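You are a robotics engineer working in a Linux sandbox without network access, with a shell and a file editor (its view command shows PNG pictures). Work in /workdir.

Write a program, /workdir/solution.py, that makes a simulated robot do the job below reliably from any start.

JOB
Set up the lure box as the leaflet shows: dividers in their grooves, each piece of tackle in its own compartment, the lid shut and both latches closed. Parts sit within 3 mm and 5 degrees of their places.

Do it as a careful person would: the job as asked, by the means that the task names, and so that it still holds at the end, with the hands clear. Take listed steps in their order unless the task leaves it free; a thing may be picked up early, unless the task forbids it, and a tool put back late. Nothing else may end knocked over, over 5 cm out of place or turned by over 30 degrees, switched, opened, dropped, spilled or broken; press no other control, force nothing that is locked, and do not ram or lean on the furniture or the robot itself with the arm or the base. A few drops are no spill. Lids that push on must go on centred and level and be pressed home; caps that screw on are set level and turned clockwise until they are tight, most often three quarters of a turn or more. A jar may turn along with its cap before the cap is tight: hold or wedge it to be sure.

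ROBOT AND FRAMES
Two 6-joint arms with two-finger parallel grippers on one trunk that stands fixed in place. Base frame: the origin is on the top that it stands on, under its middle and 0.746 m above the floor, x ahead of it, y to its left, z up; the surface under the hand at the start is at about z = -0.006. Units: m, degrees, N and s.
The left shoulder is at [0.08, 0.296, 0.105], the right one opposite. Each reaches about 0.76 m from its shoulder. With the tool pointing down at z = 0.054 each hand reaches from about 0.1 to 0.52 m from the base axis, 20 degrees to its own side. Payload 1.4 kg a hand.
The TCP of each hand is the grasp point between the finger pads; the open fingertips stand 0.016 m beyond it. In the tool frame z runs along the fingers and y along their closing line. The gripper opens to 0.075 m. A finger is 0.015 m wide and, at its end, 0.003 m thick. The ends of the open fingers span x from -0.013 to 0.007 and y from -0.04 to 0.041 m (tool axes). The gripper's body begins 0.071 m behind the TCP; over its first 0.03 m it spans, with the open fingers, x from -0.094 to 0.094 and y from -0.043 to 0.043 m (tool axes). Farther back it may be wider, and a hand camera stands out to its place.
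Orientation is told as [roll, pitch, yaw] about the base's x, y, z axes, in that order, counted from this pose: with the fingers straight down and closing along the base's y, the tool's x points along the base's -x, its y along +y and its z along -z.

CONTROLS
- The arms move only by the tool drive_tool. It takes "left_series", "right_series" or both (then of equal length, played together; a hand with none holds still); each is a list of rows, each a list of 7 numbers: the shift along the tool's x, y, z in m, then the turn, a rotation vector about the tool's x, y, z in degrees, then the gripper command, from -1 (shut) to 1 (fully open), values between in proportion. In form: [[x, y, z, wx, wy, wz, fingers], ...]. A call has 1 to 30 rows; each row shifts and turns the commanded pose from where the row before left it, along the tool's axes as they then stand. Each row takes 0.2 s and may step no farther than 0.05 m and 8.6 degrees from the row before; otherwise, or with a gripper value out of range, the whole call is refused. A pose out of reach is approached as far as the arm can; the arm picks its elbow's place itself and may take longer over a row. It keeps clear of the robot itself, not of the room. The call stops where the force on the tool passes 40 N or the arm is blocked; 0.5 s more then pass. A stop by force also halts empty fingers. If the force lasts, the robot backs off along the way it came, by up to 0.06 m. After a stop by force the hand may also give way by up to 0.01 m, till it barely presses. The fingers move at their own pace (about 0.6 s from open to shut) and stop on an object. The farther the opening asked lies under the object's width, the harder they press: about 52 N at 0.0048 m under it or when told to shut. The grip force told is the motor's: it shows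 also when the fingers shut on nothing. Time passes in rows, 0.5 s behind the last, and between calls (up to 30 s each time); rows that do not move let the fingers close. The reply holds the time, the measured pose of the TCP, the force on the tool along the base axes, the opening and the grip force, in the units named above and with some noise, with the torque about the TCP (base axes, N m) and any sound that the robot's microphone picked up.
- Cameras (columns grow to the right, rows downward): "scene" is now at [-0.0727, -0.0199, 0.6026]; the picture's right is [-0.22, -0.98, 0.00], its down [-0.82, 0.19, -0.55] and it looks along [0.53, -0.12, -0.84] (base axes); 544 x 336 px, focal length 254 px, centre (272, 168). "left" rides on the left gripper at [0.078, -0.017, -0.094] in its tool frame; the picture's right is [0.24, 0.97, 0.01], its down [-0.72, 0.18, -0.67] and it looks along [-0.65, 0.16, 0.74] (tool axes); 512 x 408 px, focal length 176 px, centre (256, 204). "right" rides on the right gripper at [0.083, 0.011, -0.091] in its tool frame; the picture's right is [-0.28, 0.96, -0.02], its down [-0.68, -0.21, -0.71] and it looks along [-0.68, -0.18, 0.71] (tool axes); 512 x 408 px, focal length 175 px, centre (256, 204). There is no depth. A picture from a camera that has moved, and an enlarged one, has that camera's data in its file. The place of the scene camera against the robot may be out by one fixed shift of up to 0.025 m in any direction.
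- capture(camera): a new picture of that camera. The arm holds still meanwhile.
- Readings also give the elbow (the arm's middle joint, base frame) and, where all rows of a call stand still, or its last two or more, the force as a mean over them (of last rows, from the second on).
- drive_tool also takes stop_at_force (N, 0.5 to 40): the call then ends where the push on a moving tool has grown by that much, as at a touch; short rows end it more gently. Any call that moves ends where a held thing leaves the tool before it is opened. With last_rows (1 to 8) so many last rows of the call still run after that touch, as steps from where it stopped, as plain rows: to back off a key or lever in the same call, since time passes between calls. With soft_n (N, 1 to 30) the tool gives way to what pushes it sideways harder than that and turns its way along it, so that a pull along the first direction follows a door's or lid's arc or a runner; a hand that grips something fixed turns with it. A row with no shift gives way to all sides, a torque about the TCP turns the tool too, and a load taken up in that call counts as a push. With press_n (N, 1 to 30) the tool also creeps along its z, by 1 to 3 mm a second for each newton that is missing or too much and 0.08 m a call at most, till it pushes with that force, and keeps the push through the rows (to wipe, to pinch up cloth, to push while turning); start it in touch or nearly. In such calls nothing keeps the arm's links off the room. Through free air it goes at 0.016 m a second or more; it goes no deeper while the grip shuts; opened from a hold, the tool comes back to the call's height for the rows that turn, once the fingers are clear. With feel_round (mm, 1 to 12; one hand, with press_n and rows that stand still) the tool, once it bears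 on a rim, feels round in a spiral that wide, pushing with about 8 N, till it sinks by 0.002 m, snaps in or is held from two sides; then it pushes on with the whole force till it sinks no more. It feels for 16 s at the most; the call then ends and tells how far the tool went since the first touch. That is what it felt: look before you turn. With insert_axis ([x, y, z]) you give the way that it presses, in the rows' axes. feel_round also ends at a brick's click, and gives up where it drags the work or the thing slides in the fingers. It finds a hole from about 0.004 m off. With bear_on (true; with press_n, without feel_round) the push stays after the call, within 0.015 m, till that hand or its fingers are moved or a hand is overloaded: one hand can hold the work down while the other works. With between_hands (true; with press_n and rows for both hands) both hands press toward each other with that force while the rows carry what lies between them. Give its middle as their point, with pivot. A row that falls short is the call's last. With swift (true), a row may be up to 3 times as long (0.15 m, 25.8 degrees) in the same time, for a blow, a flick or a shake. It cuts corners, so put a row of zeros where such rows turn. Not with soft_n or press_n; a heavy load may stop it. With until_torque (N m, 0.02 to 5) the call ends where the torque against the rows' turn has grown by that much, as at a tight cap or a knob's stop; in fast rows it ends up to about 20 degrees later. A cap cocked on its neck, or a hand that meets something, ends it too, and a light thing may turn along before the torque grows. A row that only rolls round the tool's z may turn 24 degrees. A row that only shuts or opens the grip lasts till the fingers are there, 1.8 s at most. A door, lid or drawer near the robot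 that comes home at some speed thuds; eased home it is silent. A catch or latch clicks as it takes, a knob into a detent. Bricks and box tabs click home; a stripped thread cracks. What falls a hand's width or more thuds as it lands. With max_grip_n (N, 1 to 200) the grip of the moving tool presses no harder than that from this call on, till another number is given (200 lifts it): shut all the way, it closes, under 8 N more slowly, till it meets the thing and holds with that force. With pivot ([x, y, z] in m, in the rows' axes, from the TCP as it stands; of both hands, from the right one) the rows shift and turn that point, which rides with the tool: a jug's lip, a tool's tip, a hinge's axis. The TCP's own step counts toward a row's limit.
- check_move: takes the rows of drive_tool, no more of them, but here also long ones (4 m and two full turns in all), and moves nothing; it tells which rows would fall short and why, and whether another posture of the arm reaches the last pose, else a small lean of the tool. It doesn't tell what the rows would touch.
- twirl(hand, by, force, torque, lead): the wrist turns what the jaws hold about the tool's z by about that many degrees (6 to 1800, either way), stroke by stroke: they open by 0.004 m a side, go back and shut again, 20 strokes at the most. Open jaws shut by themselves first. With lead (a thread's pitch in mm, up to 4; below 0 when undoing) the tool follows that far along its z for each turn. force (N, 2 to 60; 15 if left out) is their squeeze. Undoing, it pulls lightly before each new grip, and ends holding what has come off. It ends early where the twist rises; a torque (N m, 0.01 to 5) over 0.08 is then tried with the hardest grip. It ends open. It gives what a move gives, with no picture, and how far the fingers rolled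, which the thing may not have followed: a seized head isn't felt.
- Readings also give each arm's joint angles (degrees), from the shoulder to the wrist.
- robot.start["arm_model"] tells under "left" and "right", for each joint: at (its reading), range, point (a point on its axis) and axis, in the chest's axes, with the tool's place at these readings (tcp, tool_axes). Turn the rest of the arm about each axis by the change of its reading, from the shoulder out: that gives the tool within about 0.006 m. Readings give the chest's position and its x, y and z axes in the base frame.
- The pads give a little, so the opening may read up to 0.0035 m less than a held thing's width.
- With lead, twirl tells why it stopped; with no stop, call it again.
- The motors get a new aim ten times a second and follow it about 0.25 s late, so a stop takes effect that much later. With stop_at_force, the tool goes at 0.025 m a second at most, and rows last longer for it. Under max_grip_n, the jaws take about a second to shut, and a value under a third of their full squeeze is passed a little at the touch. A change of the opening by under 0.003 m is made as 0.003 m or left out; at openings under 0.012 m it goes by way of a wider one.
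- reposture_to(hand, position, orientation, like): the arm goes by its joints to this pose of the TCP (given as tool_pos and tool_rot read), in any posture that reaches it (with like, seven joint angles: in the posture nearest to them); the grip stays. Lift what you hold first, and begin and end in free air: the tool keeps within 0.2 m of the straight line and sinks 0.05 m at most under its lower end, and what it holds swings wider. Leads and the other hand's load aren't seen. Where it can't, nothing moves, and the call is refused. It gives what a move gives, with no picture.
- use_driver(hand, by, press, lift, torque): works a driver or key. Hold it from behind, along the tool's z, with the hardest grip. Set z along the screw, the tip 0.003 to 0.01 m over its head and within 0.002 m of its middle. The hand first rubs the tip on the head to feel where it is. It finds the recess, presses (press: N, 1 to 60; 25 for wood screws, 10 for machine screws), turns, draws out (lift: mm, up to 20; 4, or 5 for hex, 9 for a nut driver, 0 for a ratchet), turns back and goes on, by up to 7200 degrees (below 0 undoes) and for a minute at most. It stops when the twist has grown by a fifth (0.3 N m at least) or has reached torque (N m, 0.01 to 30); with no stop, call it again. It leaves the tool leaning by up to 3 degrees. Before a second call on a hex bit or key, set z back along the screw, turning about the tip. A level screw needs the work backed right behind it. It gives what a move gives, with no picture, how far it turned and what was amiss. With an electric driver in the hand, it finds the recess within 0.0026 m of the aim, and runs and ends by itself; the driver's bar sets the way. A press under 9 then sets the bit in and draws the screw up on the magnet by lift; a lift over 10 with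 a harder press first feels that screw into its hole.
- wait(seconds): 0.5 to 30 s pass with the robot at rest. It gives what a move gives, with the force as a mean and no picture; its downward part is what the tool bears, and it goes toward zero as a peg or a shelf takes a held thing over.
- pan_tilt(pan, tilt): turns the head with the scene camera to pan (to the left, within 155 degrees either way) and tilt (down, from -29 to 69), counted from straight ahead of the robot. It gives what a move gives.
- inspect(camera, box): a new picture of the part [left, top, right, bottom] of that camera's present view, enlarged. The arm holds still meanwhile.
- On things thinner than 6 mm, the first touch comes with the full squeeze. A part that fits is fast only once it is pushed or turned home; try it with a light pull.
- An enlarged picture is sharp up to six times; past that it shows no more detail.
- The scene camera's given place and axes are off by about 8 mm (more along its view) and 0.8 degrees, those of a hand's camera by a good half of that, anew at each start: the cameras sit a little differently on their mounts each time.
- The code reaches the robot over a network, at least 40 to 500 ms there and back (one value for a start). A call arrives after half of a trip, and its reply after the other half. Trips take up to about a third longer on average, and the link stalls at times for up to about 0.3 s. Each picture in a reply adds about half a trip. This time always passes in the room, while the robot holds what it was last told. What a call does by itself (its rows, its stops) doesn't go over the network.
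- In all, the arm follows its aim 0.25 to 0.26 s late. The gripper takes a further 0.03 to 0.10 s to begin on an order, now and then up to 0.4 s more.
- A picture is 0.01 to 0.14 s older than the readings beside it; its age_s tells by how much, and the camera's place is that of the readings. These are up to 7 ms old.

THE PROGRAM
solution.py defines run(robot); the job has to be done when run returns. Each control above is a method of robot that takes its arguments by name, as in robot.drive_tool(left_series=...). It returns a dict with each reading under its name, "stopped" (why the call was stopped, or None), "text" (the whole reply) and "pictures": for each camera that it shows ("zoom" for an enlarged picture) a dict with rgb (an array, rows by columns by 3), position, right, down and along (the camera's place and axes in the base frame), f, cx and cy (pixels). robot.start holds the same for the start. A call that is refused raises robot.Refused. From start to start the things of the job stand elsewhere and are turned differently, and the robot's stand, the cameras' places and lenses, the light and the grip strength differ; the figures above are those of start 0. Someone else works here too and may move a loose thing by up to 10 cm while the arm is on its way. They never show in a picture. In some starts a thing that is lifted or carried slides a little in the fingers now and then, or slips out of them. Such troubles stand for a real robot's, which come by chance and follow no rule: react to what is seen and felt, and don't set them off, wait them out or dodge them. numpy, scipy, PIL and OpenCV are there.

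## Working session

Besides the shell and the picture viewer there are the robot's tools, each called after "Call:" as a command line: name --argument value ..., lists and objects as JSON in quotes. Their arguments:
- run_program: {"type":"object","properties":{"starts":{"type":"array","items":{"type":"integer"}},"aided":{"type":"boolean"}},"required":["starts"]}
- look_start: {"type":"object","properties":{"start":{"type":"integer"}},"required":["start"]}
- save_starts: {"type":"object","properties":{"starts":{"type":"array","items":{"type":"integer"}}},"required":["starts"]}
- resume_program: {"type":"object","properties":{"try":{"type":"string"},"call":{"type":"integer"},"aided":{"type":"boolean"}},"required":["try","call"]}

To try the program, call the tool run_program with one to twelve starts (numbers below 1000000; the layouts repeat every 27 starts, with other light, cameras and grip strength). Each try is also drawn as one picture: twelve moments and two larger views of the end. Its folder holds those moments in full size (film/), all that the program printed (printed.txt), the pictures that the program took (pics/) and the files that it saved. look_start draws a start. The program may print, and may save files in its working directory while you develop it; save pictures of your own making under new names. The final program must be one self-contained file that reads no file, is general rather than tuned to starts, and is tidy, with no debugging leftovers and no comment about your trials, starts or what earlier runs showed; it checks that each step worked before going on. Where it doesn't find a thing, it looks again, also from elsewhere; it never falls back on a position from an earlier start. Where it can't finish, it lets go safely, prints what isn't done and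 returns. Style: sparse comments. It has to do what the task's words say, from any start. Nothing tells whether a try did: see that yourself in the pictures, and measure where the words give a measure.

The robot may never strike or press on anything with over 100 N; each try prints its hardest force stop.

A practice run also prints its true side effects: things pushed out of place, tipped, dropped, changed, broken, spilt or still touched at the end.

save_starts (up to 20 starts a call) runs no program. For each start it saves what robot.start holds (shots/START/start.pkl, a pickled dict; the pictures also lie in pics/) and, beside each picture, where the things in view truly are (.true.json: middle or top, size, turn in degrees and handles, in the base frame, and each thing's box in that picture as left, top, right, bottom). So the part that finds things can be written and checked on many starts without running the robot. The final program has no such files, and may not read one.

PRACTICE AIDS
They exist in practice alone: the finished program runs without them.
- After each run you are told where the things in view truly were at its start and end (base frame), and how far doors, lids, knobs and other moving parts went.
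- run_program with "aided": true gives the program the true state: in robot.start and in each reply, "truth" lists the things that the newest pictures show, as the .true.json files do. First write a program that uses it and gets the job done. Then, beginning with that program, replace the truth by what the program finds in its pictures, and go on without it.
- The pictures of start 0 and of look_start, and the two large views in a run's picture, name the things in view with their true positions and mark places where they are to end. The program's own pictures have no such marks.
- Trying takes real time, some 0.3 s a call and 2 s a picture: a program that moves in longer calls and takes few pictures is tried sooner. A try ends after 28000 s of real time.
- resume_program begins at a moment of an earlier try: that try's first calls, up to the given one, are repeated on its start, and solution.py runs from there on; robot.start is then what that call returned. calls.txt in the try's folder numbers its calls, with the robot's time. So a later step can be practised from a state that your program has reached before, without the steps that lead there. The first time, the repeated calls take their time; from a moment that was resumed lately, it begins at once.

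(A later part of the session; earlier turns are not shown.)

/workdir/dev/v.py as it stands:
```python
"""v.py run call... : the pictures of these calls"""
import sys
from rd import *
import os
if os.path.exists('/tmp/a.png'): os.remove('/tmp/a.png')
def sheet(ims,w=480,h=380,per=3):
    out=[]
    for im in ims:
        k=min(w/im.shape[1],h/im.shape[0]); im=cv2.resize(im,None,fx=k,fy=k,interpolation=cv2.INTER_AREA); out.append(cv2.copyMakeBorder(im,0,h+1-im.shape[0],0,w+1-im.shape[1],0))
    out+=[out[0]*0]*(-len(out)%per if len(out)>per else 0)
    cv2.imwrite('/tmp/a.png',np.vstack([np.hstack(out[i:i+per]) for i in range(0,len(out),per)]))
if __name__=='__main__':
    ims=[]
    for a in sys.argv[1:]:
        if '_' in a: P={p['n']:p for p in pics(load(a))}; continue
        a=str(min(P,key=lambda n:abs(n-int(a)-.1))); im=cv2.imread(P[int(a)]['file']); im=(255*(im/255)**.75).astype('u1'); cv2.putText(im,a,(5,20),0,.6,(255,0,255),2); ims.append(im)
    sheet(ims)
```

```bash
cd /workdir && sed -n 290,445p dev/p8_job.py
```

```text
            return
        if thing.seat is not None:
            self.sight_box(wide)
            if self.sight_seat(thing, wide) <= thing.fair:
                thing.seat = None
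                raise Trouble('the %s is not where it was' % thing.name)
            return
        scene.refresh(wide, but=thing)
        near = self.rig.close_up(wide, moved(T, thing.balls + [0, 0, 0, 0.02]))
        seen, quality = scene.fit_lying(thing, [near], T)
        log('sight', quality)
        if quality < thing.good and (scene.find_tackle(thing, [near], T[:3, 3], 0.04, quality) or
                                     scene.find_tackle(thing, [wide], T[:3, 3], 0.15, quality + 0.1)):
            return
        if quality > thing.fair:
            thing.T = scene.fit_depth(thing, near, seen, quality)
        else:
            self.locate([thing])
            raise Trouble('the %s is not where it was' % thing.name)

    def lift(self, thing, hold):
        G = grasp(thing, self.scene.where(thing), hold)
        self.held, self.hold, self.origin = thing, hold, self.scene.where(thing)
        thing.T = thing.seat = thing.slot = None
        hold.arm.glide(shifted(G, hold.out))
        self.keep(thing, hold.arm)

    def keep(self, thing, arm):
        """Makes sure that the thing is still in the hand."""
        if arm.width < 0.0006:
            log('LOST', thing.name, arm.width, self.rig.reply['text'][-300:])
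            self.held = None
            raise Trouble('the %s slipped from the fingers' % thing.name)

    def put_aside(self, thing, hold):
        """Sets the held thing down on the table, to be taken anew."""
        scene, boxed = self.scene, self.scene.in_box(self.origin)
        _, legs, stop = stopover(scene, thing, *self.ends(thing), scene.free_spots(self.overview)) if boxed else (0, [[hold]], self.origin)
        if legs:
            self.set_down(thing, legs[0][-1], stop)

    def recover(self, thing):
        """Looks for a thing that has got lost, in the box and then on the table. Returns whether it was found."""
        wide, scene, thing.seat = self.look_into_box(), self.scene, thing.place
        if thing in scene.tackle:
            thing.seat = inv(scene.B) @ scene.find_in_box(thing, self.rig.close_up(wide, self.box_outline(1), 4))
        if self.sight_seat(thing, wide) > thing.good:
            return True
        thing.seat, thing.done = None, False
        if thing in scene.tackle and not self.locate([thing]):
            # It may have been taken for another piece.
            loose = [t for t in scene.tackle if t.seat is None]
            for t in loose:
                t.T = None
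            self.locate([thing], [self.look_over()])
            self.locate(loose, [self.overview])
        return thing.T is not None

    def bring(self, thing, hold, T):
        """Carries the held thing to just above the pose T."""
        try:
            self.go(hold.arm, shifted(grasp(thing, T, hold), hold.out))
        finally:
            self.keep(thing, hold.arm)

    def sight_held(self, thing, hold, over_box):
        """Measures how the thing sits in the fingers, and the box if it is below. Returns False if the box has gone."""
        arm, G = hold.arm, grasp(thing, pose(), hold)
        before = arm.T @ self.offset @ inv(G)
        near, load = moved(before, thing.balls + [0, 0, 0, 0.015]), [thing.solid(before)]
        wide = self.rig.wide(arm.side)
        if over_box and not self.sight_box(wide, load):
            self.find_box()
            return False
        views = [self.rig.close_up(wide, near)]
        if over_box:
            views.append(self.rig.close_up(self.rig.wide('scene'), np.vstack([near[:, :3], self.box_outline()]), 2))
            if not self.sight_box(views[1], load):
                views.pop()
        T, quality = self.scene.fit_held(thing, views, before, arm.T @ pose(PAD))
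        log('held', quality, local(before, T), check(self, thing, T))
        if quality > thing.fair:
            self.offset = inv(arm.T) @ T @ G
        if thing in self.scene.tackle and abs(rotvec(self.offset[:3, :3])[1]) > rad(9):
            turned = min((hold._replace(tilt=tilt) for tilt in TILTS), key=lambda h: norm(gap(arm.T, grasp(thing, T, h))[3:]))
            if turned.tilt != hold.tilt:
                self.hold, self.offset = turned, inv(arm.T) @ grasp(thing, T, turned)
                raise Trouble('the %s has turned in the fingers' % thing.name)
        return True

    def sight_seat(self, thing, wide, within=0.0017):
        """Measures a thing in the box; looks at it that agree are averaged. Returns how well its outline fits."""
        scene, before = self.scene, self.scene.where(thing)
        near = self.rig.close_up(wide, moved(before, thing.balls + [0, 0, 0, 0.015]))
        if isinstance(thing, Divider):
            T, quality = scene.outline(thing, [near], before, [0.001, 0.0005, 0.002, 0.01, 0.01, 0.02])
        else:
            T, quality = scene.fit_lying(thing, [near], before)
        log('seat', thing.name, quality, local(scene.B @ thing.place, T), check(self, thing, T))
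        if quality > thing.fair:
            thing.looks = min(thing.looks, 2) * (apart(before, T) < 0.0045) + 1
            thing.seat = inv(scene.B) @ nudged(before, gap(before, T) / thing.looks)
            miss = gap(thing.place, thing.seat)
            thing.done = norm(miss[:2]) < within and miss[2] < 0.0025 and norm(miss[3:]) < rad(3)
        return quality

    def let_go(self, thing, hold, slack=0.007):
        arm, self.held = hold.arm, None
        arm.set_fingers(thing.width + slack)
        arm.glide(shifted(arm.T, 0.8 * hold.out), rest=2)

    def tool_for(self, thing, hold, T):
        """The tool's pose that has the held thing at T."""
        return grasp(thing, T, hold) @ inv(self.offset)

    def set_down(self, thing, hold, T):
        self.bring(thing, hold, T)
        self.sight_held(thing, hold, False)
        arm, P, G = hold.arm, self.tool_for(thing, hold, T), grasp(thing, T, hold)
        q = arm.solve(P, 0)
        if q is None or min(grip_space(self.scene, thing, arm, False).gaps(q)) < 0.002:
            P = pose(apply(P, PAD) + 0.015 * norm(gap(P, G)[3:]) * UP, G[:3, :3]) @ pose(-PAD)
        if arm.glide(shifted(P, 0.01 * UP), shifted(P, -0.0015 * UP), step=0.005, rest=3) or gap(P, arm.T)[2] > 0.007:
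            arm.glide(shifted(P, hold.out))
            self.scene.avoided.append(drum(T, 0.01, 0, 0.01))
            raise Trouble('the %s does not come down onto the table' % thing.name)
        if gap(P, arm.T)[2] > 0.002:
            arm.settle(P, 0.002, 1)
        self.let_go(thing, hold, thing.slack)
        thing.T = T

    def lower(self, arm, P):
        """Comes down to just above the pose P. Returns whether nothing was in the way."""
        arm.settle(shifted(P, 0.044 * UP), 0.0006, 6)
        log('hover', gap(P, arm.T)[:3] @ self.scene.B[:3, :3] * 1000)
        for height, step in ((0.031, 0.004), (0.014, 0.006), (0.003, 0.004)):
            goal = shifted(P, height * UP)
            stopped = arm.glide(goal, step=step)
            log('down', height, stopped, gap(goal, arm.T)[:3] @ self.scene.B[:3, :3] * 1000, self.rig.reply[arm.side + '_wrist_force'])
            if not stopped and 0.003 < gap(goal, arm.T)[2] < 0.006:
                arm.settle(goal, 0.002, 1)
            if stopped or gap(goal, arm.T)[2] > 0.0035:
                return False
        return True

    def leave(self, thing, hold, P):
        """Sets the thing on the box's floor at the tool pose P, lets go and checks how it sits."""
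        arm = hold.arm
        if isinstance(thing, Divider):
            for depth in (0.006, 0.012, 0.02):
                stopped = arm.glide(shifted(P, -depth * UP), step=0.004)
                log('home', gap(P, arm.T)[:3] @ self.scene.B[:3, :3] * 1000, self.rig.reply[arm.side + '_wrist_force'])
                if stopped or gap(P, arm.T)[2] < 0.0018:
                    break
            arm.glide(P, step=0.003)
        else:
```

```bash
cd /workdir && cat dev/p6_scene.py
```

```text
# ---------------------------------------------------------------- the things of the job

GROOVES = [(k * PITCH, -ROW) for k in (-2, -1, 0, 1)] + [(k * PITCH, ROW) for k in (-1, 1)]
SLOT_SHAPE = Shape(corners(block(pose([0, 0, RACK[2]]), [-0.0022, -RACK[1], -0.0001], [0.0022, RACK[1], 0])))
RACK_PARTS = [(Shape(corners(block(pose(), RACK * [-1, -1, 0], RACK)), 'wood'), pose())] + [(SLOT_SHAPE, pose([x, 0, 0])) for x in SLOTS]


def lid_frame(B, angle):
    return B @ pose([0, 0.087, BOX[2]], rx(-angle))


def lid_block(B, angle):
    return block(lid_frame(B, angle), [-BOX[0], -LID, -0.001], [BOX[0], 0, 0.005])


def tab_block(B, angle):
    return block(lid_frame(B, angle), [-0.03, -0.184, -0.001], [0.03, 0, 0.005])


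def latch_frame(B, x, angle):
    return B @ pose([x, -0.088, 0.022], rx(angle))


def rack_mask(view, T, stretch=1.0):
    return view.paint(np.zeros_like(view.hidden), corners(block(T, RACK * [-stretch, -1, 0], RACK * [stretch, 1, 1])))


def disc(radius, bottom, top, tint=None, n=40, at=pose(), side=(UP, -2)):
    return Shape(apply(at, np.vstack([ring(radius, bottom, n), ring(radius, top, n)])), tint, side)


class Part:
    """A thing to grip. It is at T on the table, at seat in the box or at slot in the rack; place is the seat it is to have.

    It is gripped at the height grip with the force squeeze; where it is alike, it may be let go in any of its yaws.
    The fingers open wider than it by slack on the table and by play in the box.
    An outline counts as its own from the quality fair on, and beyond doubt from good on.
    """

    T, seat, slot, place, done, looks = None, None, None, None, False, 0
    squeeze, slack, play, leans, shifts, alike, fair, good, failed = 15, 0.014, 0.007, (0,), (0,), True, 0.25, 0.35, ()


class Divider(Part):
    name, width, slack, grip, squeeze, yaws = 'divider', 0.003, 0.02, 0.028, 200, (90, 270)
    points = np.vstack([lattice([-0.0015, 0.0015], [-0.0395, 0.0395], [0.004, 0.035]),
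                        lattice([-0.0006, 0.0006], [-0.0375, 0.0375], [0, 0.039])])
    shapes, racked_shape = [Shape(points, 'light')], Shape(points)
    balls = np.c_[lattice([0], np.linspace(-0.036, 0.036, 7), [0.003, 0.02, 0.036]), np.full(21, 0.003)]

    def __init__(self, x):
        self.slot, self.measured = pose([x, 0, SLOT_FLOOR]), False

    def solid(self, T):
        return block(T, DIVIDER * [-1, -1, 0], DIVIDER)


class Round(Part):
    yaws, turns, anchor = range(0, 360, 15), 1, (0, 0)

    def __init__(self, name, colour, x, radius, level):
        self.name, self.mark, self.level, self.place = name, colour, level, pose([x, -ROW, FLOOR])
        self.balls = np.vstack([np.c_[ring(self.width / 2 - 0.008, z, 8), np.full(8, 0.008)] for z in (0.008, self.height - 0.008)])
        self.score = round_score(colour, radius, level)

    def solid(self, T):
        return drum(T, self.width / 2, 0, self.height)


class Bobber(Round):
    width, height, grip, leans, rests = 0.031, 0.034, 0.0145, (0, -20, 20), (42, 74, 107)

    def __init__(self, colour, x):
        super().__init__(colour + ' bobber', colour, x, 0.015, 0.015)
        rings = [ring(0.0154 * np.cos(a), self.grip + 0.0154 * np.sin(a), 32) for a in rad(np.arange(-64, 90, 12))]
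        self.ball, self.button = Shape(np.vstack(rings)), disc(0.003, 0.0296, 0.0341, n=42)
        self.shapes = [Shape(np.vstack(rings[4:]), colour), self.ball, Shape(self.button.points[::3])]

    def off_colour(self, view, T, screens):
        """The share of what shows of it at T that is white where it should be coloured, or the other way round."""
        N, centre, eye = unit(np.random.default_rng(0).normal(size=(4000, 3))), apply(T, self.grip * UP), view.T[:3, 3]
        P, facing = centre + 0.0154 * N, N @ unit(eye - centre)
        weight = facing * (facing > 0.3) * ~behind(P, eye, screens) * view.shows(view.project(P))
        white, coloured = (gather([view], name, P[None])[0] for name in ('pale', self.mark))
        return weight @ np.where(N @ T[:3, 2] > -0.28, white, coloured) / (weight.sum() + 10)


class Tub(Round):
    width, height, grip = 0.032, 0.028, 0.021

    def __init__(self, name, colour, x):
        super().__init__(name + ' tub', colour, x, 0.016, 0.025)
        self.shapes = [disc(0.016, 0.0205, 0.0277, colour)]


class Spool(Round):
    width, height, grip = 0.056, 0.018, 0.011

    def __init__(self, x):
        super().__init__('leader spool', 'pink', x, 0.0215, 0.018)
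        self.shapes = [disc(0.0215, 0.0179, 0.018, 'pink'), disc(0.028, 0.016, 0.018)]


class Bait(Part):
    width, height, grip, level, yaws, turns, alike = 0.019, 0.018, 0.009, 0.01, (0, 180), 16, False
    leans, shifts, rests, fair, good = (0, -15, 15, -23, 23), (0, -0.014, 0.014), (-48, -98, -155, 128, 90), 0.17, 0.3
    profile = np.array([[-30.7, -29.5, -25, -19.5, -14.4, -5, 5, 15, 25.4, 31.6, 33],
                        [0.9, 3.8, 5.9, 7.9, 8.9, 9.7, 9.2, 7.8, 5.2, 2.5, 1.4],
                        [2.4, 6.9, 9, 9, 9, 9, 9, 9, 9, 7.1, 3.4]]).T / 1000
    points = np.vstack([np.c_[np.full(20, x), ring(1, 0, 20)[:, :2] * radii + [0, 0.009]] for x, *radii in profile])
    lip = Shape(apply(pose([-0.0265, -0.0055, 0.009], rz(220)),
                      np.vstack([lattice([x], [-0.0006, 0.0006], [-z, z]) for x, z in ((0, 0.0054), (0.0123, 0.0083))])), None, ([0, -1, 0], -0.6))
    eyes = [disc(radius, 0, 0.0001, tint, n, pose([-0.0226, 0.0028, 0.009 + 0.008 * s], rx(-23 * s) @ ry(-10 * s)), ([0, 0.47, 0.88 * s], 0.25))
            for radius, tint, n in ((0.0015, 'dark', 16), (0.0028, None, 12)) for s in (1, -1)]
    eyelets = [disc(0.0021, 0.009, 0.0091, None, 10, pose([x, y, 0]), ([0, np.sign(y), 0], -0.5))
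               for x, y in ((-0.0335, 0), (0.0354, 0), (-0.0029, -0.0113))]
    balls = beads([-0.028, 0, 0.009, 0.009], [0.026, 0, 0.009, 0.009], 5)

    def __init__(self, colour, x):
        self.name, self.place, self.score = colour + ' crankbait', pose([x + 0.0022, ROW + 0.0005, FLOOR]), bait_score(colour)
        if colour == 'white':
            self.mark, self.anchor, body = 'red', (-0.024, 0), [Shape(self.points), Shape(self.points[:100], 'warm')]
        else:
            self.mark, self.anchor, body = colour, (0, 0), [Shape(self.points, 'cool' if colour == 'blue' else 'warm')]
        self.shapes = body + [self.lip] + self.eyes + self.eyelets

    def solid(self, T):
        return block(T, [-0.037, -0.013, 0], [0.035, 0.01, self.height], 0.008)


class Handle(Part):
    """A place where the box or the rack is gripped to slide it."""

    yaws, squeeze, play, alike = (0, 180), 200, 0.018, False

    def __init__(self, name, width, grip, seat=None, slot=None):
        self.name, self.width, self.grip, self.seat, self.slot = name, width, grip, seat, slot


def fence(*points):
    """Balls along the lines through these points."""
    return np.vstack([beads([*a, 0.003], [*b, 0.003], int(norm(np.subtract(a, b)) / 0.015) + 2) for a, b in zip(points, points[1:])])


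HANDLES = {'rack': [Handle('rack', 2 * RACK[1], 0.01, slot=pose([x, 0, 0])) for x in (0, -0.034, 0.034, -0.068, 0.068, -0.09, 0.09)],
           'box': [Handle('box', WALL, 0.041, seat=pose([x, y, 0], rz(a)))
                   for x, y, a in [(x, 0, 0) for x in (-0.022, 0.022, -0.066, 0.066, -0.11, 0.11)] +
                   [(x, y, 90) for x in (-0.1335, 0.1335) for y in (-0.03, 0.03)]]}
OUTLINES = {'rack': fence(*[(0.1 * i, 0.045 * j, 0.01) for i, j in ((1, 1), (1, -1), (-1, -1), (-1, 1), (1, 1))]),
            'box': np.vstack([fence((0, -0.085, 0.02), (0.057, -0.115, 0.02), (0.093, -0.115, 0.02), (0.133, -0.085, 0.02),
                                    (0.133, 0.087, 0.02), (0, 0.087, 0.02)) * [side, 1, 1, 1] for side in (1, -1)] +
                             [fence((0.133, 0.09, 0.045), (0.133, 0.2, 0.177), (-0.133, 0.2, 0.177), (-0.133, 0.09, 0.045))])}


def tackle_list():
    """The tackle in the leaflet's order."""
    return [Bobber('red', -0.1105), Tub('split shot', 'blue', -0.066), Bobber('yellow', -0.022), Tub('swivel', 'purple', 0.022),
            Spool(0.0885), Bait('orange', -2 * PITCH), Bait('blue', 0), Bait('white', 2 * PITCH)]


class Scene:
    """Where everything is."""
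    avoided = []  #D

    def __init__(self, rig):
        self.rig, self.tackle, self.dividers = rig, tackle_list(), [Divider(x) for x in SLOTS]
        self.lid, self.latches, self.rack, self.furniture = LID_OPEN, {x: LATCH_OPEN for x in LATCHES}, None, []
        self.supposed_box, self.avoided = None, []

    @property
    def B(self):
        return self.rig.known.box() if self.supposed_box is None else self.supposed_box

    @property
    def z(self):
        return self.B[2, 3]

    @property
    def bands(self):
        return box_bands if self.lid else shut_box_bands

    @property
    def racked(self):
        return [d for d in self.dividers if d.slot is not None]

    def where(self, thing):
        if thing.slot is not None:
            return None if self.rack is None else self.rack @ thing.slot
        return thing.T if thing.seat is None else self.B @ thing.seat

    def pose_of(self, body):
        return self.B if body == 'box' else self.rack

    def supposing(self, body, T):
        """The scene as it would be with the 'box' or the 'rack' at T."""
        scene = copy.copy(self)
        scene.supposed_box, scene.rack = (T, self.rack) if body == 'box' else (self.supposed_box, T)
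        return scene

    def blocks(self, skip=()):
        B, (x, y, z) = self.B, BOX
        out = self.furniture + [block(B, [-x, c - WALL / 2, 0], [x, c + WALL / 2, z]) for c in (WALL / 2 - y, 0, y - WALL / 2)]
        out += [block(B, [c - WALL / 2, -y, 0], [c + WALL / 2, y, z]) for c in (WALL / 2 - x, x - WALL / 2)]
        if 'ribs' not in skip:
            out += [block(B, [k * PITCH - 0.0036, a, 0], [k * PITCH + 0.0036, b, 0.043]) for k in range(-2, 3)
                    for a, b in ((-y, -0.079), (-0.0045, 0.0045), (0.079, y))]
        if 'lid' not in skip:
            out += [lid_block(B, self.lid), tab_block(B, self.lid)]
        out += [block(latch_frame(B, c, angle), [-0.018, -0.008, -0.003], [0.018, 0.007, 0.031])
                for c, angle in self.latches.items() if c not in skip]
        if self.rack is not None and 'rack' not in skip:
            out.append(block(self.rack, RACK * [-1, -1, 0], RACK))
        return out + [t.solid(self.where(t)) for t in self.dividers + self.tackle if t not in skip and self.where(t) is not None]

    def space(self, arm, width, load=None, skip=(), dip=0.0, planning=False):
        """The arm's free space. For planning, the other arm counts as parked."""
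        others = [around(part) for part in arm.other.parts(arm.other.parked if planning else None)]
        return Space(arm, self.blocks(skip) + others, self.z, width, load, dip)

    def open_to(self, P, margin=0.0, also=()):
        return Solids(self.furniture + FRAME + list(also)).distances(P).min(0) > margin

    def in_box(self, T):
        return (np.abs(inv(self.B) @ T)[:2, 3] < BOX[:2]).all()

    def on_rack(self, T, margin=0.0):
        return self.rack is not None and (np.abs(inv(self.rack) @ T)[:2, 3] < RACK[:2] + margin).all()

    def mask(self, view, also=()):
        """The view with the box, the furniture and these solids hidden."""
        latches = [block(latch_frame(self.B, x, a), [-0.02, -0.009, -0.004], [0.02, 0.008, 0.033]) for x, a in self.latches.items()]
        view.veil = lid_block(self.B, self.lid)
        return view.without(self.furniture + latches + [block(self.B, BOX * [-1, -1, 0], BOX)] + list(also))

    def screens(self, views, T, skip):
        """The solids that may stand between the cameras and a thing at T."""
        blocks = self.blocks(['lid', 'ribs', *skip]) + FRAME
        sight = np.vstack([np.linspace(T[:3, 3], view.T[:3, 3], 20) for view in views])
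        return list(itertools.compress(blocks, Solids(blocks).distances(sight).min(1) < 0.06))

    def find_box(self, views, centre, reach):
        """The box's rough pose. A short search also allows for the tackle in it and for a shut lid."""
        look, least = ('green', 0.75) if reach > 0.3 else ('dusky', 0.5)
        starts = seeds(views, look, self.z + 0.025, lambda P: norm(P - centre, axis=1) < reach, 150)
        T, score = spot(views, box_score(look), starts, self.z, 16, 0.13, spread=0.02)
        log('rough box', score)
        return T if score > least else None

    def find_furniture(self, views):
        def near(P):
            return norm(P - self.B[:3, 3], axis=1) < 0.75

        self.furniture = []
        wall, score = spot(views, wall_score, seeds(views, 'olive', self.z, near, 200), self.z, 24, 0.5, spread=0.03)
        if score > 0.1 and (apply(inv(wall), [self.B[:3, 3], *ARM_BASE.values()])[:, 1] < -0.05).all():
            self.furniture.append(block(wall, [-2, 0, 0], [2, 1, 2]))
        starts = seeds(views, 'busy', self.z + 0.044, lambda P: near(P) & self.open_to(P), 900)
        leaflet, score = spot(views, leaflet_score, starts, self.z, 18, 0.2, (-0.106, 0.026), 0.015)
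        if score > 0.55:
            wide, high = LEAFLET_SIZE
            self.furniture += [block(leaflet @ LEAFLET, [-wide - 0.005, -0.003, 0], [wide + 0.005, 0.01, high + 0.005]),
                               block(leaflet, [-wide, 0.09, 0], [wide, 0.2, 0.15])]
        return score > 0.55

    def find_rack(self, views, centre, reach):
        """Looks for the block with the dividers. Returns whether it was found."""
        views = [self.mask(view) for view in views]
        starts = seeds(views, 'slats', self.z + 0.03, lambda P: norm(P - centre, axis=1) < reach, 600)
        fits = [(None, 0.8)]
        while len(starts) and len(fits) < 4:
            T, _ = spot(views, rack_score, starts, self.z, 12, 0.1, spread=0.015)
            starts = starts[norm(starts - T[:3, 3], axis=1) > 0.14]
            close = apply(T, lattice(np.linspace(-0.03, 0.03, 21), [-0.01, 0, 0.01], [0]))
            fits.append(spot(views, slots_score, close, self.z, 60, 0.08, spread=0.003))
        T, _ = best_fit(fits)
        if T is None:
            return False
        if self.rack is not None and T[:3, 0] @ self.rack[:3, 0] < 0:
            T = T @ pose(R=rz(180))
        return self.sight_rack(views, T) and self.sight_rack(views, self.rack)

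    def wood_overlap(self, view, T):
        """How well the wood in the view agrees with the block at T."""
        seen, wood = (rack_mask(view, T, 1.7) > 0) & (view.hidden == 0), layer(view, 'wood')
        bare = rack_mask(view, T) > view.without([d.solid(T @ d.slot) for d in self.racked]).hidden
        return (bare * wood)[seen].sum() / (np.maximum(bare, wood)[seen].sum() + 1)

    def sight_rack(self, views, guess=None):
        """Measures the block, and how the dividers stand in its slots. It is easily taken to be some slots off."""
        def wood_on(T):
            return layer(views[0], 'wood')[rack_mask(views[0], T) > views[0].hidden].sum() + 20

        fits, start = [], self.rack if guess is None else guess
        starts = [start @ pose([x, 0, 0]) for x in np.r_[-0.004, 0.004, np.linspace(-0.136, 0.136, 33)]]
        most = max(map(wood_on, starts))
        for T in starts[:2] + [T for T in starts[2:] if wood_on(T) > 0.7 * most]:
            T, quality = match(views, RACK_PARTS, T, [0.004, 0.006, 0, 0, 0, 0.03], [d.solid(T @ d.slot) for d in self.racked])
            if not any(self.in_box(pose(p)) for p in corners(block(T, 0.005 - RACK, RACK - 0.005))):
                anew = guess is not None or abs((inv(start) @ T)[0, 3]) > 0.016
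                fits.append((min(quality, 0.65) + 0.5 * (self.wood_overlap(views[0], T) + wood_on(T) / most) - 0.05 * anew, quality, T, anew))
        _, quality, T, anew = max(fits, key=lambda fit: fit[0], default=(0, 0, start, False))
        log('rack', T[:3, 3], yaw_of(T), quality, anew, 2 * (_ - quality + 0.05 * anew) - 1, len(fits))
        if quality < 0.27 + 0.03 * anew:
            return False
        self.rack = T
        if anew:
            for d, seen in zip(self.racked, sorted((Divider(x) for x in SLOTS), key=lambda d: -self.sight_slot(d, views))):
                d.slot, d.measured = seen.slot, seen.measured
        else:
            for d in self.racked:
                self.sight_slot(d, views)
        return True

    def sight_slot(self, d, views):
        before, pivot = self.where(d), 0.006 * UP
        slant = max(abs(unit(apply(inv(before), view.T[:3, 3]))[0]) for view in views)
        if d.measured and not 0.15 < slant < 0.6:
            return 1.0
        screens = self.screens(views, before, [other for other in self.racked if abs(other.slot[0, 3] - d.slot[0, 3]) < 0.01])
        starts = itertools.product([0] if d.measured else [0, -0.016, 0.016], [-4, 4])
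        T, quality = best_fit(match(views, [(d.racked_shape, pose())], before @ pose(pivot + [0, y, 0], ry(lean)) @ pose(-pivot),
                                    [0.0005, 0.006, 0.0005, 0, 0.05, 0.006], screens, pivot) for y, lean in starts)
        if quality > d.fair:
            d.slot, d.measured = d.slot @ pose([0, (inv(before) @ T)[1, 3], 0]), slant > 0.15
        return quality

    def find_tackle(self, thing, views, centre, reach, least=0.0):
        """Looks for one piece of tackle on the table. Returns whether it was found."""
        others = [t.solid(t.T) for t in self.tackle if t is not thing and t.T is not None]
        views = [self.mask(view, others) for view in views]
        starts = seeds(views, thing.mark, self.z + thing.level, lambda P: norm(P - centre, axis=1) < reach)
        fits = [(None, 0.0)]
        while len(fits) < 4 and fits[-1][1] < thing.good:
            T, score = spot(views, thing.score, starts, self.z, thing.turns, 0.03, thing.anchor, 0.004)
            if score < (0.15 if isinstance(thing, Bobber) and views[0].camera != 'scene' else 0.5):
                break
            starts = starts[norm(starts - apply(T, [*thing.anchor, thing.level]), axis=1) > 0.015]
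            ray = gap(shifted(T, thing.level * UP), views[0].T)[:3]
            raised = shifted(T, ray * RACK[2] / ray[2])
            fits.append(self.fit_lying(thing, views, raised if self.on_rack(raised) and self.on_rack(T, 0.4 * thing.width) else T))
            log('found', thing.name, fits[-1][0][:3, 3], yaw_of(fits[-1][0]), score, fits[-1][1])
        T, quality = best_fit(fits)
        if quality < max(least, thing.fair):
            return False
        thing.T = T
        return True

    def find_in_box(self, thing, view):
        """The likeliest pose of a piece of tackle in the box."""
        others = [t.solid(self.where(t)) for t in self.tackle if t is not thing and t.seat is not None]
        starts = seeds([view.without(others)], thing.mark, self.z + FLOOR + thing.level,
                       lambda P: (np.abs(apply(inv(self.B), P)) < BOX - 0.008).all(1), 12)
        guesses = [pose(p, self.B[:3, :3] @ rz(yaw)) @ pose(-np.r_[thing.anchor, 0])
                   for p in starts for yaw in range(0, 360, 360 if thing.alike else 30)]
        return best_fit(self.fit_lying(thing, [view], T) for T in [self.B @ thing.place] + guesses)[0]

    def fit_lying(self, thing, views, T):
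        """Fits a piece of tackle that lies near T, either way round. A bobber or a bait may be seen to have rolled."""
        middle, sigma = thing.grip * UP, [0.003, 0.0035, 0.0002, 0, 0, 0.1 * (not thing.alike)]
        ground = FLOOR if self.in_box(T) else RACK[2] * self.on_rack(T)
        level = pose([*apply(T, middle)[:2], self.z + ground], rz(yaw_of(self.B if T[2, 2] < 0.9999 and thing.alike else T)))
        fits = [self.outline(thing, views, level @ pose(R=rz(turn)), sigma) for turn in (0, 180)[:2 - thing.alike]]
        if isinstance(thing, Bobber) and norm(gap(T, views[0].T)[:3]) < 0.36:
            return self.fit_tipped(thing, views, fits[0][0], T[:3, :3]) or fits[0]
        if isinstance(thing, Bait) and best_fit(fits)[1] < 0.31:
            return self.fit_rolled(thing, views, level, best_fit(fits)[1]) or best_fit(fits)
        return best_fit(fits)

    def fit_rolled(self, bait, views, T, flat_quality):
        """Fits a bait near T that has rolled off its flank, else returns None.

        On the table it is told as lying flat; in the box, as rolled by what a hand can undo in one go.
        """
        middle = bait.grip * UP
        S, quality = best_fit(self.outline(bait, views, T @ pose(middle, rz(turn) @ rx(roll)) @ pose(-middle), [0.003, 0.002, 0.002, 0, 0.05, 0.05])
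                              for turn in (0, 180) for roll in bait.rests)
        log('keeled', quality, flat_quality, deg(np.arctan2(S[2, 1], S[2, 2])))
        if quality < max(0.33, flat_quality + 0.12):
            return None
        centre = views[0].on_level(views[0].project(apply(S, middle)), T[2, 3] + bait.grip)
        return pose(centre, rz(yaw_of(S)) @ rx(-36 * self.in_box(T))) @ pose(-middle), quality

    def fit_tipped(self, bobber, views, T, before):
        """Fits a bobber near T that does not stand upright, else returns None. A glint on it may look like its button.

        One that lies on its side is told as tipped only by what a hand can undo in one go.
        """
        screens, middle, stood = self.screens(views, T, [bobber]), bobber.grip * UP, before[2, 2] > 0.92
        ray = unit(apply(T, middle) - views[0].T[:3, 3])

        def off_colour(S):
            return bobber.off_colour(views[0], S, screens + [lid_block(self.B, self.lid + a) for a in (-3, 3)])

        def signs(S):
            button = match(views, [(bobber.button, pose())], S, [0.0003, 0.0003, 0, 0, 0, 0], screens)[1]
            return 0.3 * (button or -0.3) - 2 * off_colour(S)

        def fit(R, doubt, odds):
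            S, quality = self.outline(bobber, views, pose(centre, R) @ pose(-middle), [0.001] * 3 + [doubt, doubt, 0])
            return S, quality, quality + signs(S) + odds - 0.15 * (S[:3, 2] @ ray < -0.93 and S[2, 2] < 0.92)

        if stood and signs(T) > 0.06:
            return None
        centre = apply(best_fit(match(views, [(bobber.ball, pose())], shifted(T, d), [0.002] * 3 + [0] * 3, screens)
                                for d in [-0.01 * ray, 0 * ray, 0.01 * ray, *ring(0.009, 0, 7)])[0], middle)
        turns = sorted((rz(a) @ ry(tip) @ rz(-a) for tip in bobber.rests for a in range(0, 360, 20)),
                       key=lambda R: off_colour(pose(centre, R) @ pose(-middle)))
        fits = [fit(R, 0.1, 0) for R in turns[:16]] + [fit(before, 0.05, 0.1)]
        upright = fit(np.eye(3), 0.015, 0.15 * stood)
        T, quality, rating = max([upright] + [found for found in fits if found[0][2, 2] < 0.87], key=lambda found: found[2])
        log('rolled', quality, max([f[2] for f in fits if f[0][2, 2] < 0.87] + [-1]) - upright[2], signs(T), deg(np.arccos(T[2, 2])))
        if T is upright[0] or quality < bobber.good:
            return None
        excess = max(np.arccos(T[2, 2]) - rad(75), 0)
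        return pose(apply(T, middle), rot(excess * unit(np.cross(T[:3, 2], UP))) @ T[:3, :3]) @ pose(-middle), quality

    def fit_held(self, thing, views, T, pads):
        """Fits a thing that is held near T. It may have slid or turned between the pads."""
        spin, turn = pose(), np.array([0, 0, 0, 0, 0.05, 0])
        if isinstance(thing, Divider):
            sigma, turn = [0.0006, 0.004, 0.002, 0.03, 0.012, 0.01], np.roll(turn, -1)
        elif isinstance(thing, Bait):
            sigma = [0.002, 0.002, 0.0015, 0, 0.05, 0.05]
        else:
            sigma, spin = [0.0025, 0.0015, 0.0018, 0, 0, 0], pose(R=rz(yaw_of(inv(T) @ pads)))

        def fit(slip, doubt, odds):
            S, quality = self.outline(thing, views, pads @ slip @ inv(pads) @ T @ spin, doubt)
            return quality - odds - 18 * norm(apply(S, thing.grip * UP) - apply(T, thing.grip * UP)), S @ inv(spin), quality

        plain, others = fit(pose(), sigma, 0), []
        if plain[2] < 0.46:
            others += [fit(pose(p), sigma, 0.02) for p in lattice(np.linspace(-0.012, 0.012, 5), [0], [-0.007, 0, 0.007])]
        if plain[2] < 0.4 and not isinstance(thing, Bobber):
            others += [fit(pose(R=ry(a)), sigma + turn, 0.05 + abs(a) / 1000) for a in (-36, -24, -12, 12, 24, 36)]
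        return max([plain] + [other for other in others if other[2] > 0.22 + thing.good / 2], key=lambda found: found[0])[1:]

    def fit_depth(self, thing, view, T, quality):
        """At a flat angle, a thing's size tells its distance better than the table's height does."""
        ray = unit(apply(T, thing.grip * UP) - view.T[:3, 3])
        fits = [self.outline(thing, [view], shifted(T, s * ray), [0.003, 0.003, 0.002, 0, 0, 0])
                for s in np.linspace(-0.024, 0.024, 7) if ray[2] > -0.63 and thing.alike]
        return best_fit([(T, quality + 0.05)] + fits)[0]

    def outline(self, thing, views, T, sigma):
        return match(views, [(shape, pose()) for shape in thing.shapes], T, sigma, self.screens(views, T, [thing]), thing.grip * UP)

    def refresh(self, view, but=None):
        """Notes the tackle that has been moved, as far as this view tells."""
        for thing in self.tackle:
            if thing is not but and thing.T is not None:
                before, middle = thing.T, apply(thing.T, thing.grip * UP)
                score = thing.score(lambda name, points, unseen=0.0: gather([view], name, apply(before, points)[None], unseen))
                if score[0] < 0.4 and self.find_tackle(thing, [view], middle, 0.13):
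                    whole = view.inside(view.project(corners(thing.solid(thing.T)))).all()
                    if not whole or norm(apply(thing.T, thing.grip * UP) - middle) < 0.015:
                        thing.T = before

    def free_spots(self, view, reserved=()):
        """Bare places on the table, each with its distance to the nearest thing."""
        P = lattice(np.arange(0.1, 0.6, 0.02), np.arange(-0.7, 0.4, 0.02), [self.z])
        patch = np.vstack([ring(0.02, 0, 6), ring(0.04, 0), ring(0.055, 0, 24)])
        bare = gather([self.mask(view)], 'plain', P[:, None] + patch).min(1) > 0.3
        box = block(self.B, BOX * [-1, -1, 0], BOX + [0, 0.11, 0])
        room = Solids(self.blocks() + FRAME + self.avoided + [box, *reserved]).distances(P).min(0)
        return P[bare & (room > 0.05)], room[bare & (room > 0.05)]

    def sight_latch(self, x, view):
        """Measures a latch's angle by its orange outline."""
        orange, scores = (layer(view, 'orange') - 0.4) * (view.hidden == 0), []
        for angle in range(int(LATCH_OPEN) + 1):
            mask, T = np.zeros_like(view.hidden), latch_frame(self.B, x, angle)
            for lo, hi in (([-0.018, -0.0035, 0.002], [0.018, -0.0005, 0.03]), ([-0.018, -0.009, 0.0275], [0.018, 0.0065, 0.031])):
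                view.paint(mask, corners(block(T, lo, hi)))
            scores.append(orange[mask > 0].sum() / (np.count_nonzero(mask) + 50))
        log('latch', x, np.argmax(scores), max(scores))
        if max(scores) > 0.1:
            self.latches[x] = float(np.argmax(scores))
        return max(scores) > 0.1
```

```bash
cd /workdir && cat dev/p2_see.py dev/k40.py dev/snap.py
```

```text
# ---------------------------------------------------------------- pictures

def camera_pose(pic):
    U, _, V = np.linalg.svd(np.array([pic['right'], pic['down'], pic['along']]).T)
    return pose(pic['position'], U @ V)


def sample(image, uv):
    uv = np.asarray(uv, np.float32)
    flat = uv.reshape(-1, 2)
    n = len(flat)
    grid = np.resize(flat, (n // 1024 + 1, 1024, 2)) if n > 1024 else np.resize(flat, (1, n + 1, 2))
    out = cv2.remap(image, grid, None, cv2.INTER_LINEAR, borderMode=cv2.BORDER_REPLICATE)
    return out.reshape(-1, *image.shape[2:])[:n].reshape(uv.shape[:-1] + image.shape[2:])


class View:
    """A picture, the best guess of its camera's pose, and a mask of what hides the scene.

    The veil is a clear solid that makes the colours behind it paler.
    """

    def __init__(self, pic, T):
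        self.rgb = np.asarray(pic['rgb'], np.float32)
        self.grey = cv2.cvtColor(self.rgb, cv2.COLOR_RGB2GRAY)
        self.logs = np.log(cv2.GaussianBlur(self.rgb, (0, 0), 0.6) + 40)
        self.f, self.c, self.T = pic['f'], np.array([pic['cx'], pic['cy']]) - 0.5, T
        self.size = np.array(self.grey.shape[::-1])
        self.hidden, self.layers, self.white, self.veil = np.zeros(self.grey.shape, np.uint8), {}, None, None

    def pixels(self, C):
        return self.c + self.f * C[..., :2] / np.maximum(C[..., 2:], 1e-3)

    def project(self, P):
        return self.pixels(apply(inv(self.T), P))

    def rays(self, uv):
        xy = (np.asarray(uv, float) - self.c) / self.f
        return unit(np.concatenate([xy, np.ones_like(xy[..., :1])], -1)) @ self.T[:3, :3].T

    def on_level(self, uv, z):
        d = self.rays(uv)
        return self.T[:3, 3] + d * (z - self.T[2, 3]) / np.minimum(d[..., 2:], -1e-3)

    def inside(self, uv, margin=0):
        return ((uv >= margin) & (uv <= self.size - 1 - margin)).all(-1)

    def shows(self, uv, margin=0):
        return self.inside(uv, margin) & (sample(self.hidden, uv) == 0)

    def paint(self, mask, points, grow=0.0):
        """Fills the outline of a convex solid given by points or balls."""
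        points = np.asarray(points, float)
        C = apply(inv(self.T), points[:, :3])
        radius = grow + (points[:, 3] if points.shape[1] > 3 else np.zeros(len(C)))
        if radius.any():
            C = (C[:, None] + radius[:, None, None] * STAR).reshape(-1, 3)
        front = C[:, 2] > 0.01
        if not front.any():
            return mask
        if not front.all():
            a, b = C[front][::max(1, front.sum() // 24), None], C[~front][None, ::max(1, (~front).sum() // 24)]
            cut = a + (b - a) * (a[..., 2:] - 0.01) / (a[..., 2:] - b[..., 2:])
            C = np.vstack([C[front], cut.reshape(-1, 3)])
        hull = cv2.convexHull(np.clip(self.pixels(C), -2e6, 2e6).astype(np.float32))
        return cv2.fillConvexPoly(mask, np.round(hull).astype(np.int32), 255)

    def hide(self, points, grow=0.0):
        self.paint(self.hidden, points, grow)

    def cropped(self, balls):
        """The part of the view around these balls."""
        left, top, w, h = cv2.boundingRect(self.paint(np.zeros_like(self.hidden), balls))
        part, view = np.s_[top:top + h + 8, left:left + w + 8], copy.copy(self)
        view.rgb, view.grey, view.logs, view.hidden = (image[part].copy() for image in (self.rgb, self.grey, self.logs, self.hidden))
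        view.c, view.size, view.layers = self.c - [left, top], np.array(view.grey.shape[::-1]), {}
        return view

    def without(self, solids):
        view = copy.copy(self)
        view.hidden = self.hidden.copy()
        for solid in solids:
            view.hide(corners(solid))
        return view


STAR = unit([[i, j, k] for i in (-1, 0, 1) for j in (-1, 0, 1) for k in (-1, 0, 1) if i or j or k])


def behind(P, eye, blocks):
    """Which points have one of the blocks between them and the eye."""
    hit = np.zeros(len(P), bool)
    for T, half, _ in blocks:
        I = inv(T)
        e = apply(I, eye)
        d = apply(I, P) - e + 1e-12
        a, b = (-half - e) / d, (half - e) / d
        near, far = np.minimum(a, b).max(1), np.maximum(a, b).min(1)
        hit |= (near < far) & (near < 1) & (far > 0)
    return hit

from snap import *
from v import sheet
ims=[]
for i,job,(th,hold,ob) in snaps('056_start445','sight_held',170,320):
    if i not in (174,219,232,306): print(i,end=' '); continue
    arm,G=hold.arm,grasp(th,pose(),hold); before=arm.T@job.offset@inv(G); nominal=arm.T@inv(G)
    wide=job.rig.wide(arm.side); job.sight_box(wide,[th.solid(before)])
    v=job.rig.close_up(wide,moved(before, th.balls + [0, 0, 0, 0.015]))
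    print(i,hold[2:6],'before vs nominal',local(nominal,before),'cam in divider',apply(inv(before),v.T[:3,3]).round(4))
    im=show(v); draw_shape(im,v,th.shapes[0],before,[],(0,255,0)); draw_shape(im,v,th.shapes[0],nominal,[],(255,0,0)); ims.append(im)
    for dy in (-.018,-.012,-.006,0,.006,.012,.018):
        print('  %3.0f'%(dy*1e3),*['%s %.2f'%(local(nominal,S)[1:4],q) for dz in(-.005,0,.005) for S,q in [job.scene.outline(th,[v],nominal@pose([0,dy,dz]),[0.0006, 0.002, 0.002, 0.03, 0.012, 0.01])]])
sheet(ims,640,510,2)
"""snap.py run... : replays runs with their own code, pickles the Job at the entry of chosen methods.
snaps(run, method) then yields (call, job, args) made of the PRESENT code, wired to the logged replies."""
import sys,io,types,pickle,importlib.util,contextlib
import lib
from lib import *
METHODS='sight sight_held stow locate check_seats shut_lid close_latch recover keep survey fit_divider sight_box find_box put_back'.split()
class Pk(pickle.Pickler):
    def persistent_id(s,o):
        if isinstance(o,(types.FunctionType,Replay,types.GeneratorType,itertools.chain)) or type(o).__name__ in('View','Shape'): return 'x'
        if isinstance(o,np.ndarray) and o.size>1e5: return 'x'
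class OldHold:
    def __new__(c,*a): return Hold(*(a if len(a)==7 else a[:4]+(0,)+a[4:]))
class Un(pickle.Unpickler):
    def persistent_load(s,i): return None
    def find_class(s,m,n):
        if n=='Hold': return OldHold
        return getattr(lib,n) if m=='sol' else super().find_class(m,n)
class Truthful(Replay):
    last_text=''
    @property
    def seen_truth(s):
        now=[]; k=s.i
        while k>0 and not(now and s.L[k][1]=='drive_tool'): now+=(s.L[k][3].get('truth') or [])*bool(s.L[k][3].get('pictures')); k-=1
        return dict(now=now,**{'box':t for t in now if t['name']=='lure box'})
def make(run,until=1500):
    spec=importlib.util.spec_from_file_location('sol',f'/workdir/runs/{run}/solution.py'); S=importlib.util.module_from_spec(spec); sys.modules['sol']=S; spec.loader.exec_module(S)
    R=Replay(run); R.L=R.L[:until]; R.__dict__.update(seen_truth=None,last_text=''); out=[]
    for m in METHODS:
        def new(self,*a,m=m,old=getattr(S.Job,m,None)):
            f=io.BytesIO(); Pk(f).dump((self,a)); out.append((m,R.i,f.getvalue()))
            for e in R.L[1:max(1,R.i-30)]:
                for p in e[3].get('pictures',{}).values(): p.pop('rgb',0)
            return old(self,*a)
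        setattr(S.Job,m,new)
    try:
        with contextlib.redirect_stdout(io.StringIO()): S.run(R)
    except Replay.End: pass
    pickle.dump(out,open(f'/workdir/runs/{run}/snaps.pkl','wb')); print(run,R.i,len(R.L),len(out))
def snaps(run,method,lo=0,hi=1e9):
    if not os.path.exists(f'/workdir/runs/{run}/snaps.pkl'): make(run)
    R=Truthful(run); fresh={t.name:t for t in tackle_list()}
    for m,i,b in pickle.load(open(f'/workdir/runs/{run}/snaps.pkl','rb')):
        if m==method and lo<=i<=hi:
            job,a=Un(io.BytesIO(b)).load(); R.i=i; job.rig.robot=R; job.rig.lenses=dict(R.start['pictures'])
            for t in job.scene.tackle: t.__dict__.update(fresh[t.name].__dict__)
            job.__dict__.setdefault('begun',set())
            yield i,job,a
def watch(ims,keep=lambda:True):
    """draws every outline fit into ims"""
    old=lib.match
    def match(views,parts,T,sigma,screens=(),pivot=(0,0,0)):
        T1,q=old(views,parts,T,sigma,screens,pivot)
        for v in views if keep() else []:
            im=show(v)
            for s,at in parts: draw_shape(im,v,s,T@at,screens,(255,0,0)); draw_shape(im,v,s,T1@at,screens,(0,255,0))
            cv2.putText(im,'q%.2f'%q,(5,20),0,.6,(255,0,255),2); ims.append(im)
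        return T1,q
    lib.match=match
if __name__=='__main__':
    from multiprocessing import Pool
    with Pool(2,maxtasksperchild=1) as P: P.map(make,sys.argv[1:],1)
```

```bash
cd /workdir && cat dev/p5_match.py && sed -n 1,110p dev/p1_body.py | grep -n "def hand_parts" -A22 && ls runs | tail -30 && ls runs/*/snaps.pkl | wc -l && df -h /workdir | tail -1
```

```text
# ---------------------------------------------------------------- matching outlines

class Shape:
    """Points along the edges of a convex solid. Its tint names a layer that is stronger inside than around it.

    It shows only from its side: a direction, and the least cosine between that and the line of sight.
    """

    def __init__(self, points, tint=None, side=(UP, -2)):
        self.points, self.tint, self.side, hull, rows = points, tint, side, ConvexHull(points), []
        for i, k in np.argwhere(hull.neighbors > np.arange(len(hull.neighbors))[:, None]):
            faces = hull.equations[[i, hull.neighbors[i, k]], :3]
            a, b = points[np.delete(hull.simplices[i], k)]
            if faces[0] @ faces[1] < 0.9999:
                n = max(1, int((75 if len(points) < 20 else 35) * np.sqrt(norm(b - a))))
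                rows += [[a + (b - a) * (j + 0.5) / n, unit(b - a), *faces] for j in range(n)]
        self.edges = np.array(rows)

    def seen(self, view, T, screens):
        """The edge points that the view shows, and what each asks of the edge field."""
        P, along, one, other = self.edges.transpose(1, 0, 2)
        sight = unit(apply(inv(T), view.T[:3, 3]) - P)
        facing = (sight * one).sum(1) > 0, (sight * other).sum(1) > 0
        rim = facing[0] != facing[1]
        keep = (rim | (facing[0] & ((one * other).sum(1) < 0.92))) & (sight @ self.side[0] > self.side[1])
        W = apply(T, P[keep])
        keep[keep] = view.shows(np.clip(view.project(W), -9, 9999), 2) & ~behind(W + 0.003 * unit(view.T[:3, 3] - W), view.T[:3, 3], screens)
        out = np.cross(along, sight)[keep]
        out *= np.sign((out * (one + other)[keep]).sum(1))[:, None]
        x, y = unit((out @ T[:3, :3].T @ view.T[:3, :3])[:, :2]).T
        share = rim[keep] * (0.6 if self.tint else 0.0)
        weight = norm(out, axis=1) * np.where(rim[keep], 1, 0.6)
        return P[keep], np.c_[(1 - share) * (x * x - y * y), (1 - share) * 2 * x * y, -share * x, -share * y] * weight[:, None], weight.sum()


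def edge_field(view, tint, blur):
    """For each pixel, the direction of the edges near it (as a doubled angle) and the slope of a layer."""
    def slope(image):
        return [cv2.Sobel(image, -1, 1 - k, k) / 8 for k in (0, 1)]

    if (tint, 0) not in view.layers:
        x, y = slope(view.logs)
        power = (x * x + y * y).mean(2)
        total = power + 6 * np.median(power) + 0.006 ** 2 + 0.25 * cv2.dilate(power, np.ones((5, 5)))
        # Under a wide blur, smooth shading would outweigh the edges.
        shading = 6 * cv2.morphologyEx(power, cv2.MORPH_OPEN, np.ones((9, 9)))
        u, v = slope(layer(view, tint or 'light'))
        steep = cv2.dilate(np.hypot(u, v), np.ones((5, 5))) + 0.04
        view.layers[tint, 0] = [np.dstack([1.25 * (x * x - y * y).mean(2) / t, 2.5 * (x * y).mean(2) / t, u / steep, v / steep])
                                for t in (total, total + shading)]
    if (tint, blur) not in view.layers:
        view.layers[tint, blur] = cv2.GaussianBlur(view.layers[tint, 0][blur > 2], (0, 0), blur) * np.float32(np.hypot(1, blur / 1.3))
    return view.layers[tint, blur]


def match(views, parts, T, sigma, screens=(), pivot=(0, 0, 0)):
    """Fits the outlines of parts, each (shape, pose in the thing), for a thing that is near T.

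    sigma is the doubt about T: shifts along and turns about its own axes at the pivot.
    Returns the pose and how well the edges agree (up to 1).
    """
    rng, sigma, P0 = np.random.default_rng(0), np.asarray(sigma, float), pose(pivot)
    mean, cov = np.zeros(6), np.eye(6) * 1.7
    span = np.vstack([corners(block(T @ at, s.points.min(0), s.points.max(0))) for s, at in parts])
    views = [view.cropped(np.c_[span, np.full(len(span), 0.012 + 3 * sigma[:3].max())]) for view in views]
    for count in [320] + [160] * 21 + [1]:
        X = mean + rng.normal(size=(count, 6)) @ np.linalg.cholesky(cov).T * (np.arange(count) > 0)[:, None]
        poses = np.tile(np.eye(4), (count, 1, 1))
        poses[:, :3, 3], poses[:, :3, :3] = (X * sigma)[:, :3], Rotation.from_rotvec((X * sigma)[:, 3:]).as_matrix()
        poses = T @ P0 @ poses @ inv(P0)
        hiding = list(screens) + [block(poses[0] @ at, s.points.min(0), s.points.max(0)) for s, at in parts if len(s.points) < 20]
        value, quality = -(X * X).sum(1) / 2, []
        for view in views:
            M, got, most = np.float32(inv(view.T) @ poses), 0.0, 1e-6
            for shape, at in parts:
                P, wanted, weight = shape.seen(view, poses[0] @ at, hiding if len(parts) > 1 else screens)
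                if len(P):
                    uv = view.pixels(np.float32(apply(at, P)) @ M[:, :3, :3].transpose(0, 2, 1) + M[:, None, :3, 3])
                    blur = 2 ** int(np.clip(np.log2(0.5 * np.median(norm(uv.std(0), axis=1)) + 1e-6), 0, 4))
                    got, most = got + (sample(edge_field(view, shape.tint, blur), uv) * wanted).sum((1, 2)), most + weight
            value = value + 40 * got / max(most, 40)
            quality += [got[0] / most] if most > 15 else []
        best = X[np.argsort(-value)[:20]]
        cov = 0.35 * cov + 0.6 * (best - mean).T @ (best - mean) / len(best)
        mean = np.average(best, axis=0, weights=1 / np.arange(3, 3 + len(best)))
    return poses[0], np.mean(quality or [0.0])


def best_fit(fits):
    return max(fits, key=lambda fit: fit[1])
81:def hand_parts(side, width):
82-    finger, heel, flip = FINGER + [0, width / 2, 0, 0], HEEL + [0, width / 2, 0, 0], [1, -1, 1, 1]
83-    return [finger, finger * flip, heel, heel * flip, PALM, BARREL, STALK[side]]
84-
85-
86-def link_parts(side, q, stand):
87-    """The tool's pose, and the wrist, forearm and upper arm."""
88-    T, (_, shoulder, elbow, wrist, knuckle, _), axes = chain(side, q)
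89-    crook = elbow + 0.06 * rot(rad(FORE_BEND - 90) * axes[1]) @ unit(wrist - elbow)
90-    joint = np.array([[*wrist, 0.045], [*knuckle, 0.04], [*(knuckle - 0.06 * axes[4]), 0.042]])
91-    parts = [joint, beads([*crook, 0.05], [*wrist, 0.036], 7), beads([*shoulder, 0.042], [*elbow, 0.048], 7)]
92-    return stand @ T, [moved(stand, part) for part in parts]
93-
94-
95-GUARDED = np.vstack([beads([-3, 32, -3, 16], [-84, 49, -65, 16], 5), beads([-2, 52, -58, 13], [-52, 51, -70, 13], 4)])
96-GUARDED = np.vstack([GUARDED, GUARDED * [1, -1, 1, 1], beads([-27, -4, -130, 15], [85, 18, -112, 15], 5)]) / 1000
97-RODS = np.array([[0, 0, 0, 0, 0, 32, 52], [14, 0, 75, -178, 0, 530, 20], [-160, 0, 580, -150, 0, 640, 130],
98-                 [62, 223, 31, 62, 377, 31, 41], [60, 300, 0, 60, 300, 110, 46],
99-                 [62, -223, 31, 62, -377, 31, 41], [60, -300, 0, 60, -300, 110, 46]]) / 1000
100-
101-
102-def guard_gap(side, q):
103-    """How far a joint command is from being refused because the robot would meet itself. The fingers count as open."""
046_start432
046_start434
046_start435
046_start436
047_start427
047_start428
047_start431
047_start434
048_start427
048_start428
048_start434
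048_start436
049_start437
049_start438
049_start439
049_start440
049_start441
049_start442
049_start443
049_start444
049_start445
056_start437
056_start445
056_start446
056_start447
056_start448
056_start449
056_start450
056_start451
056_start452
85
/dev/vda        252G   18G   64G  22% /
```

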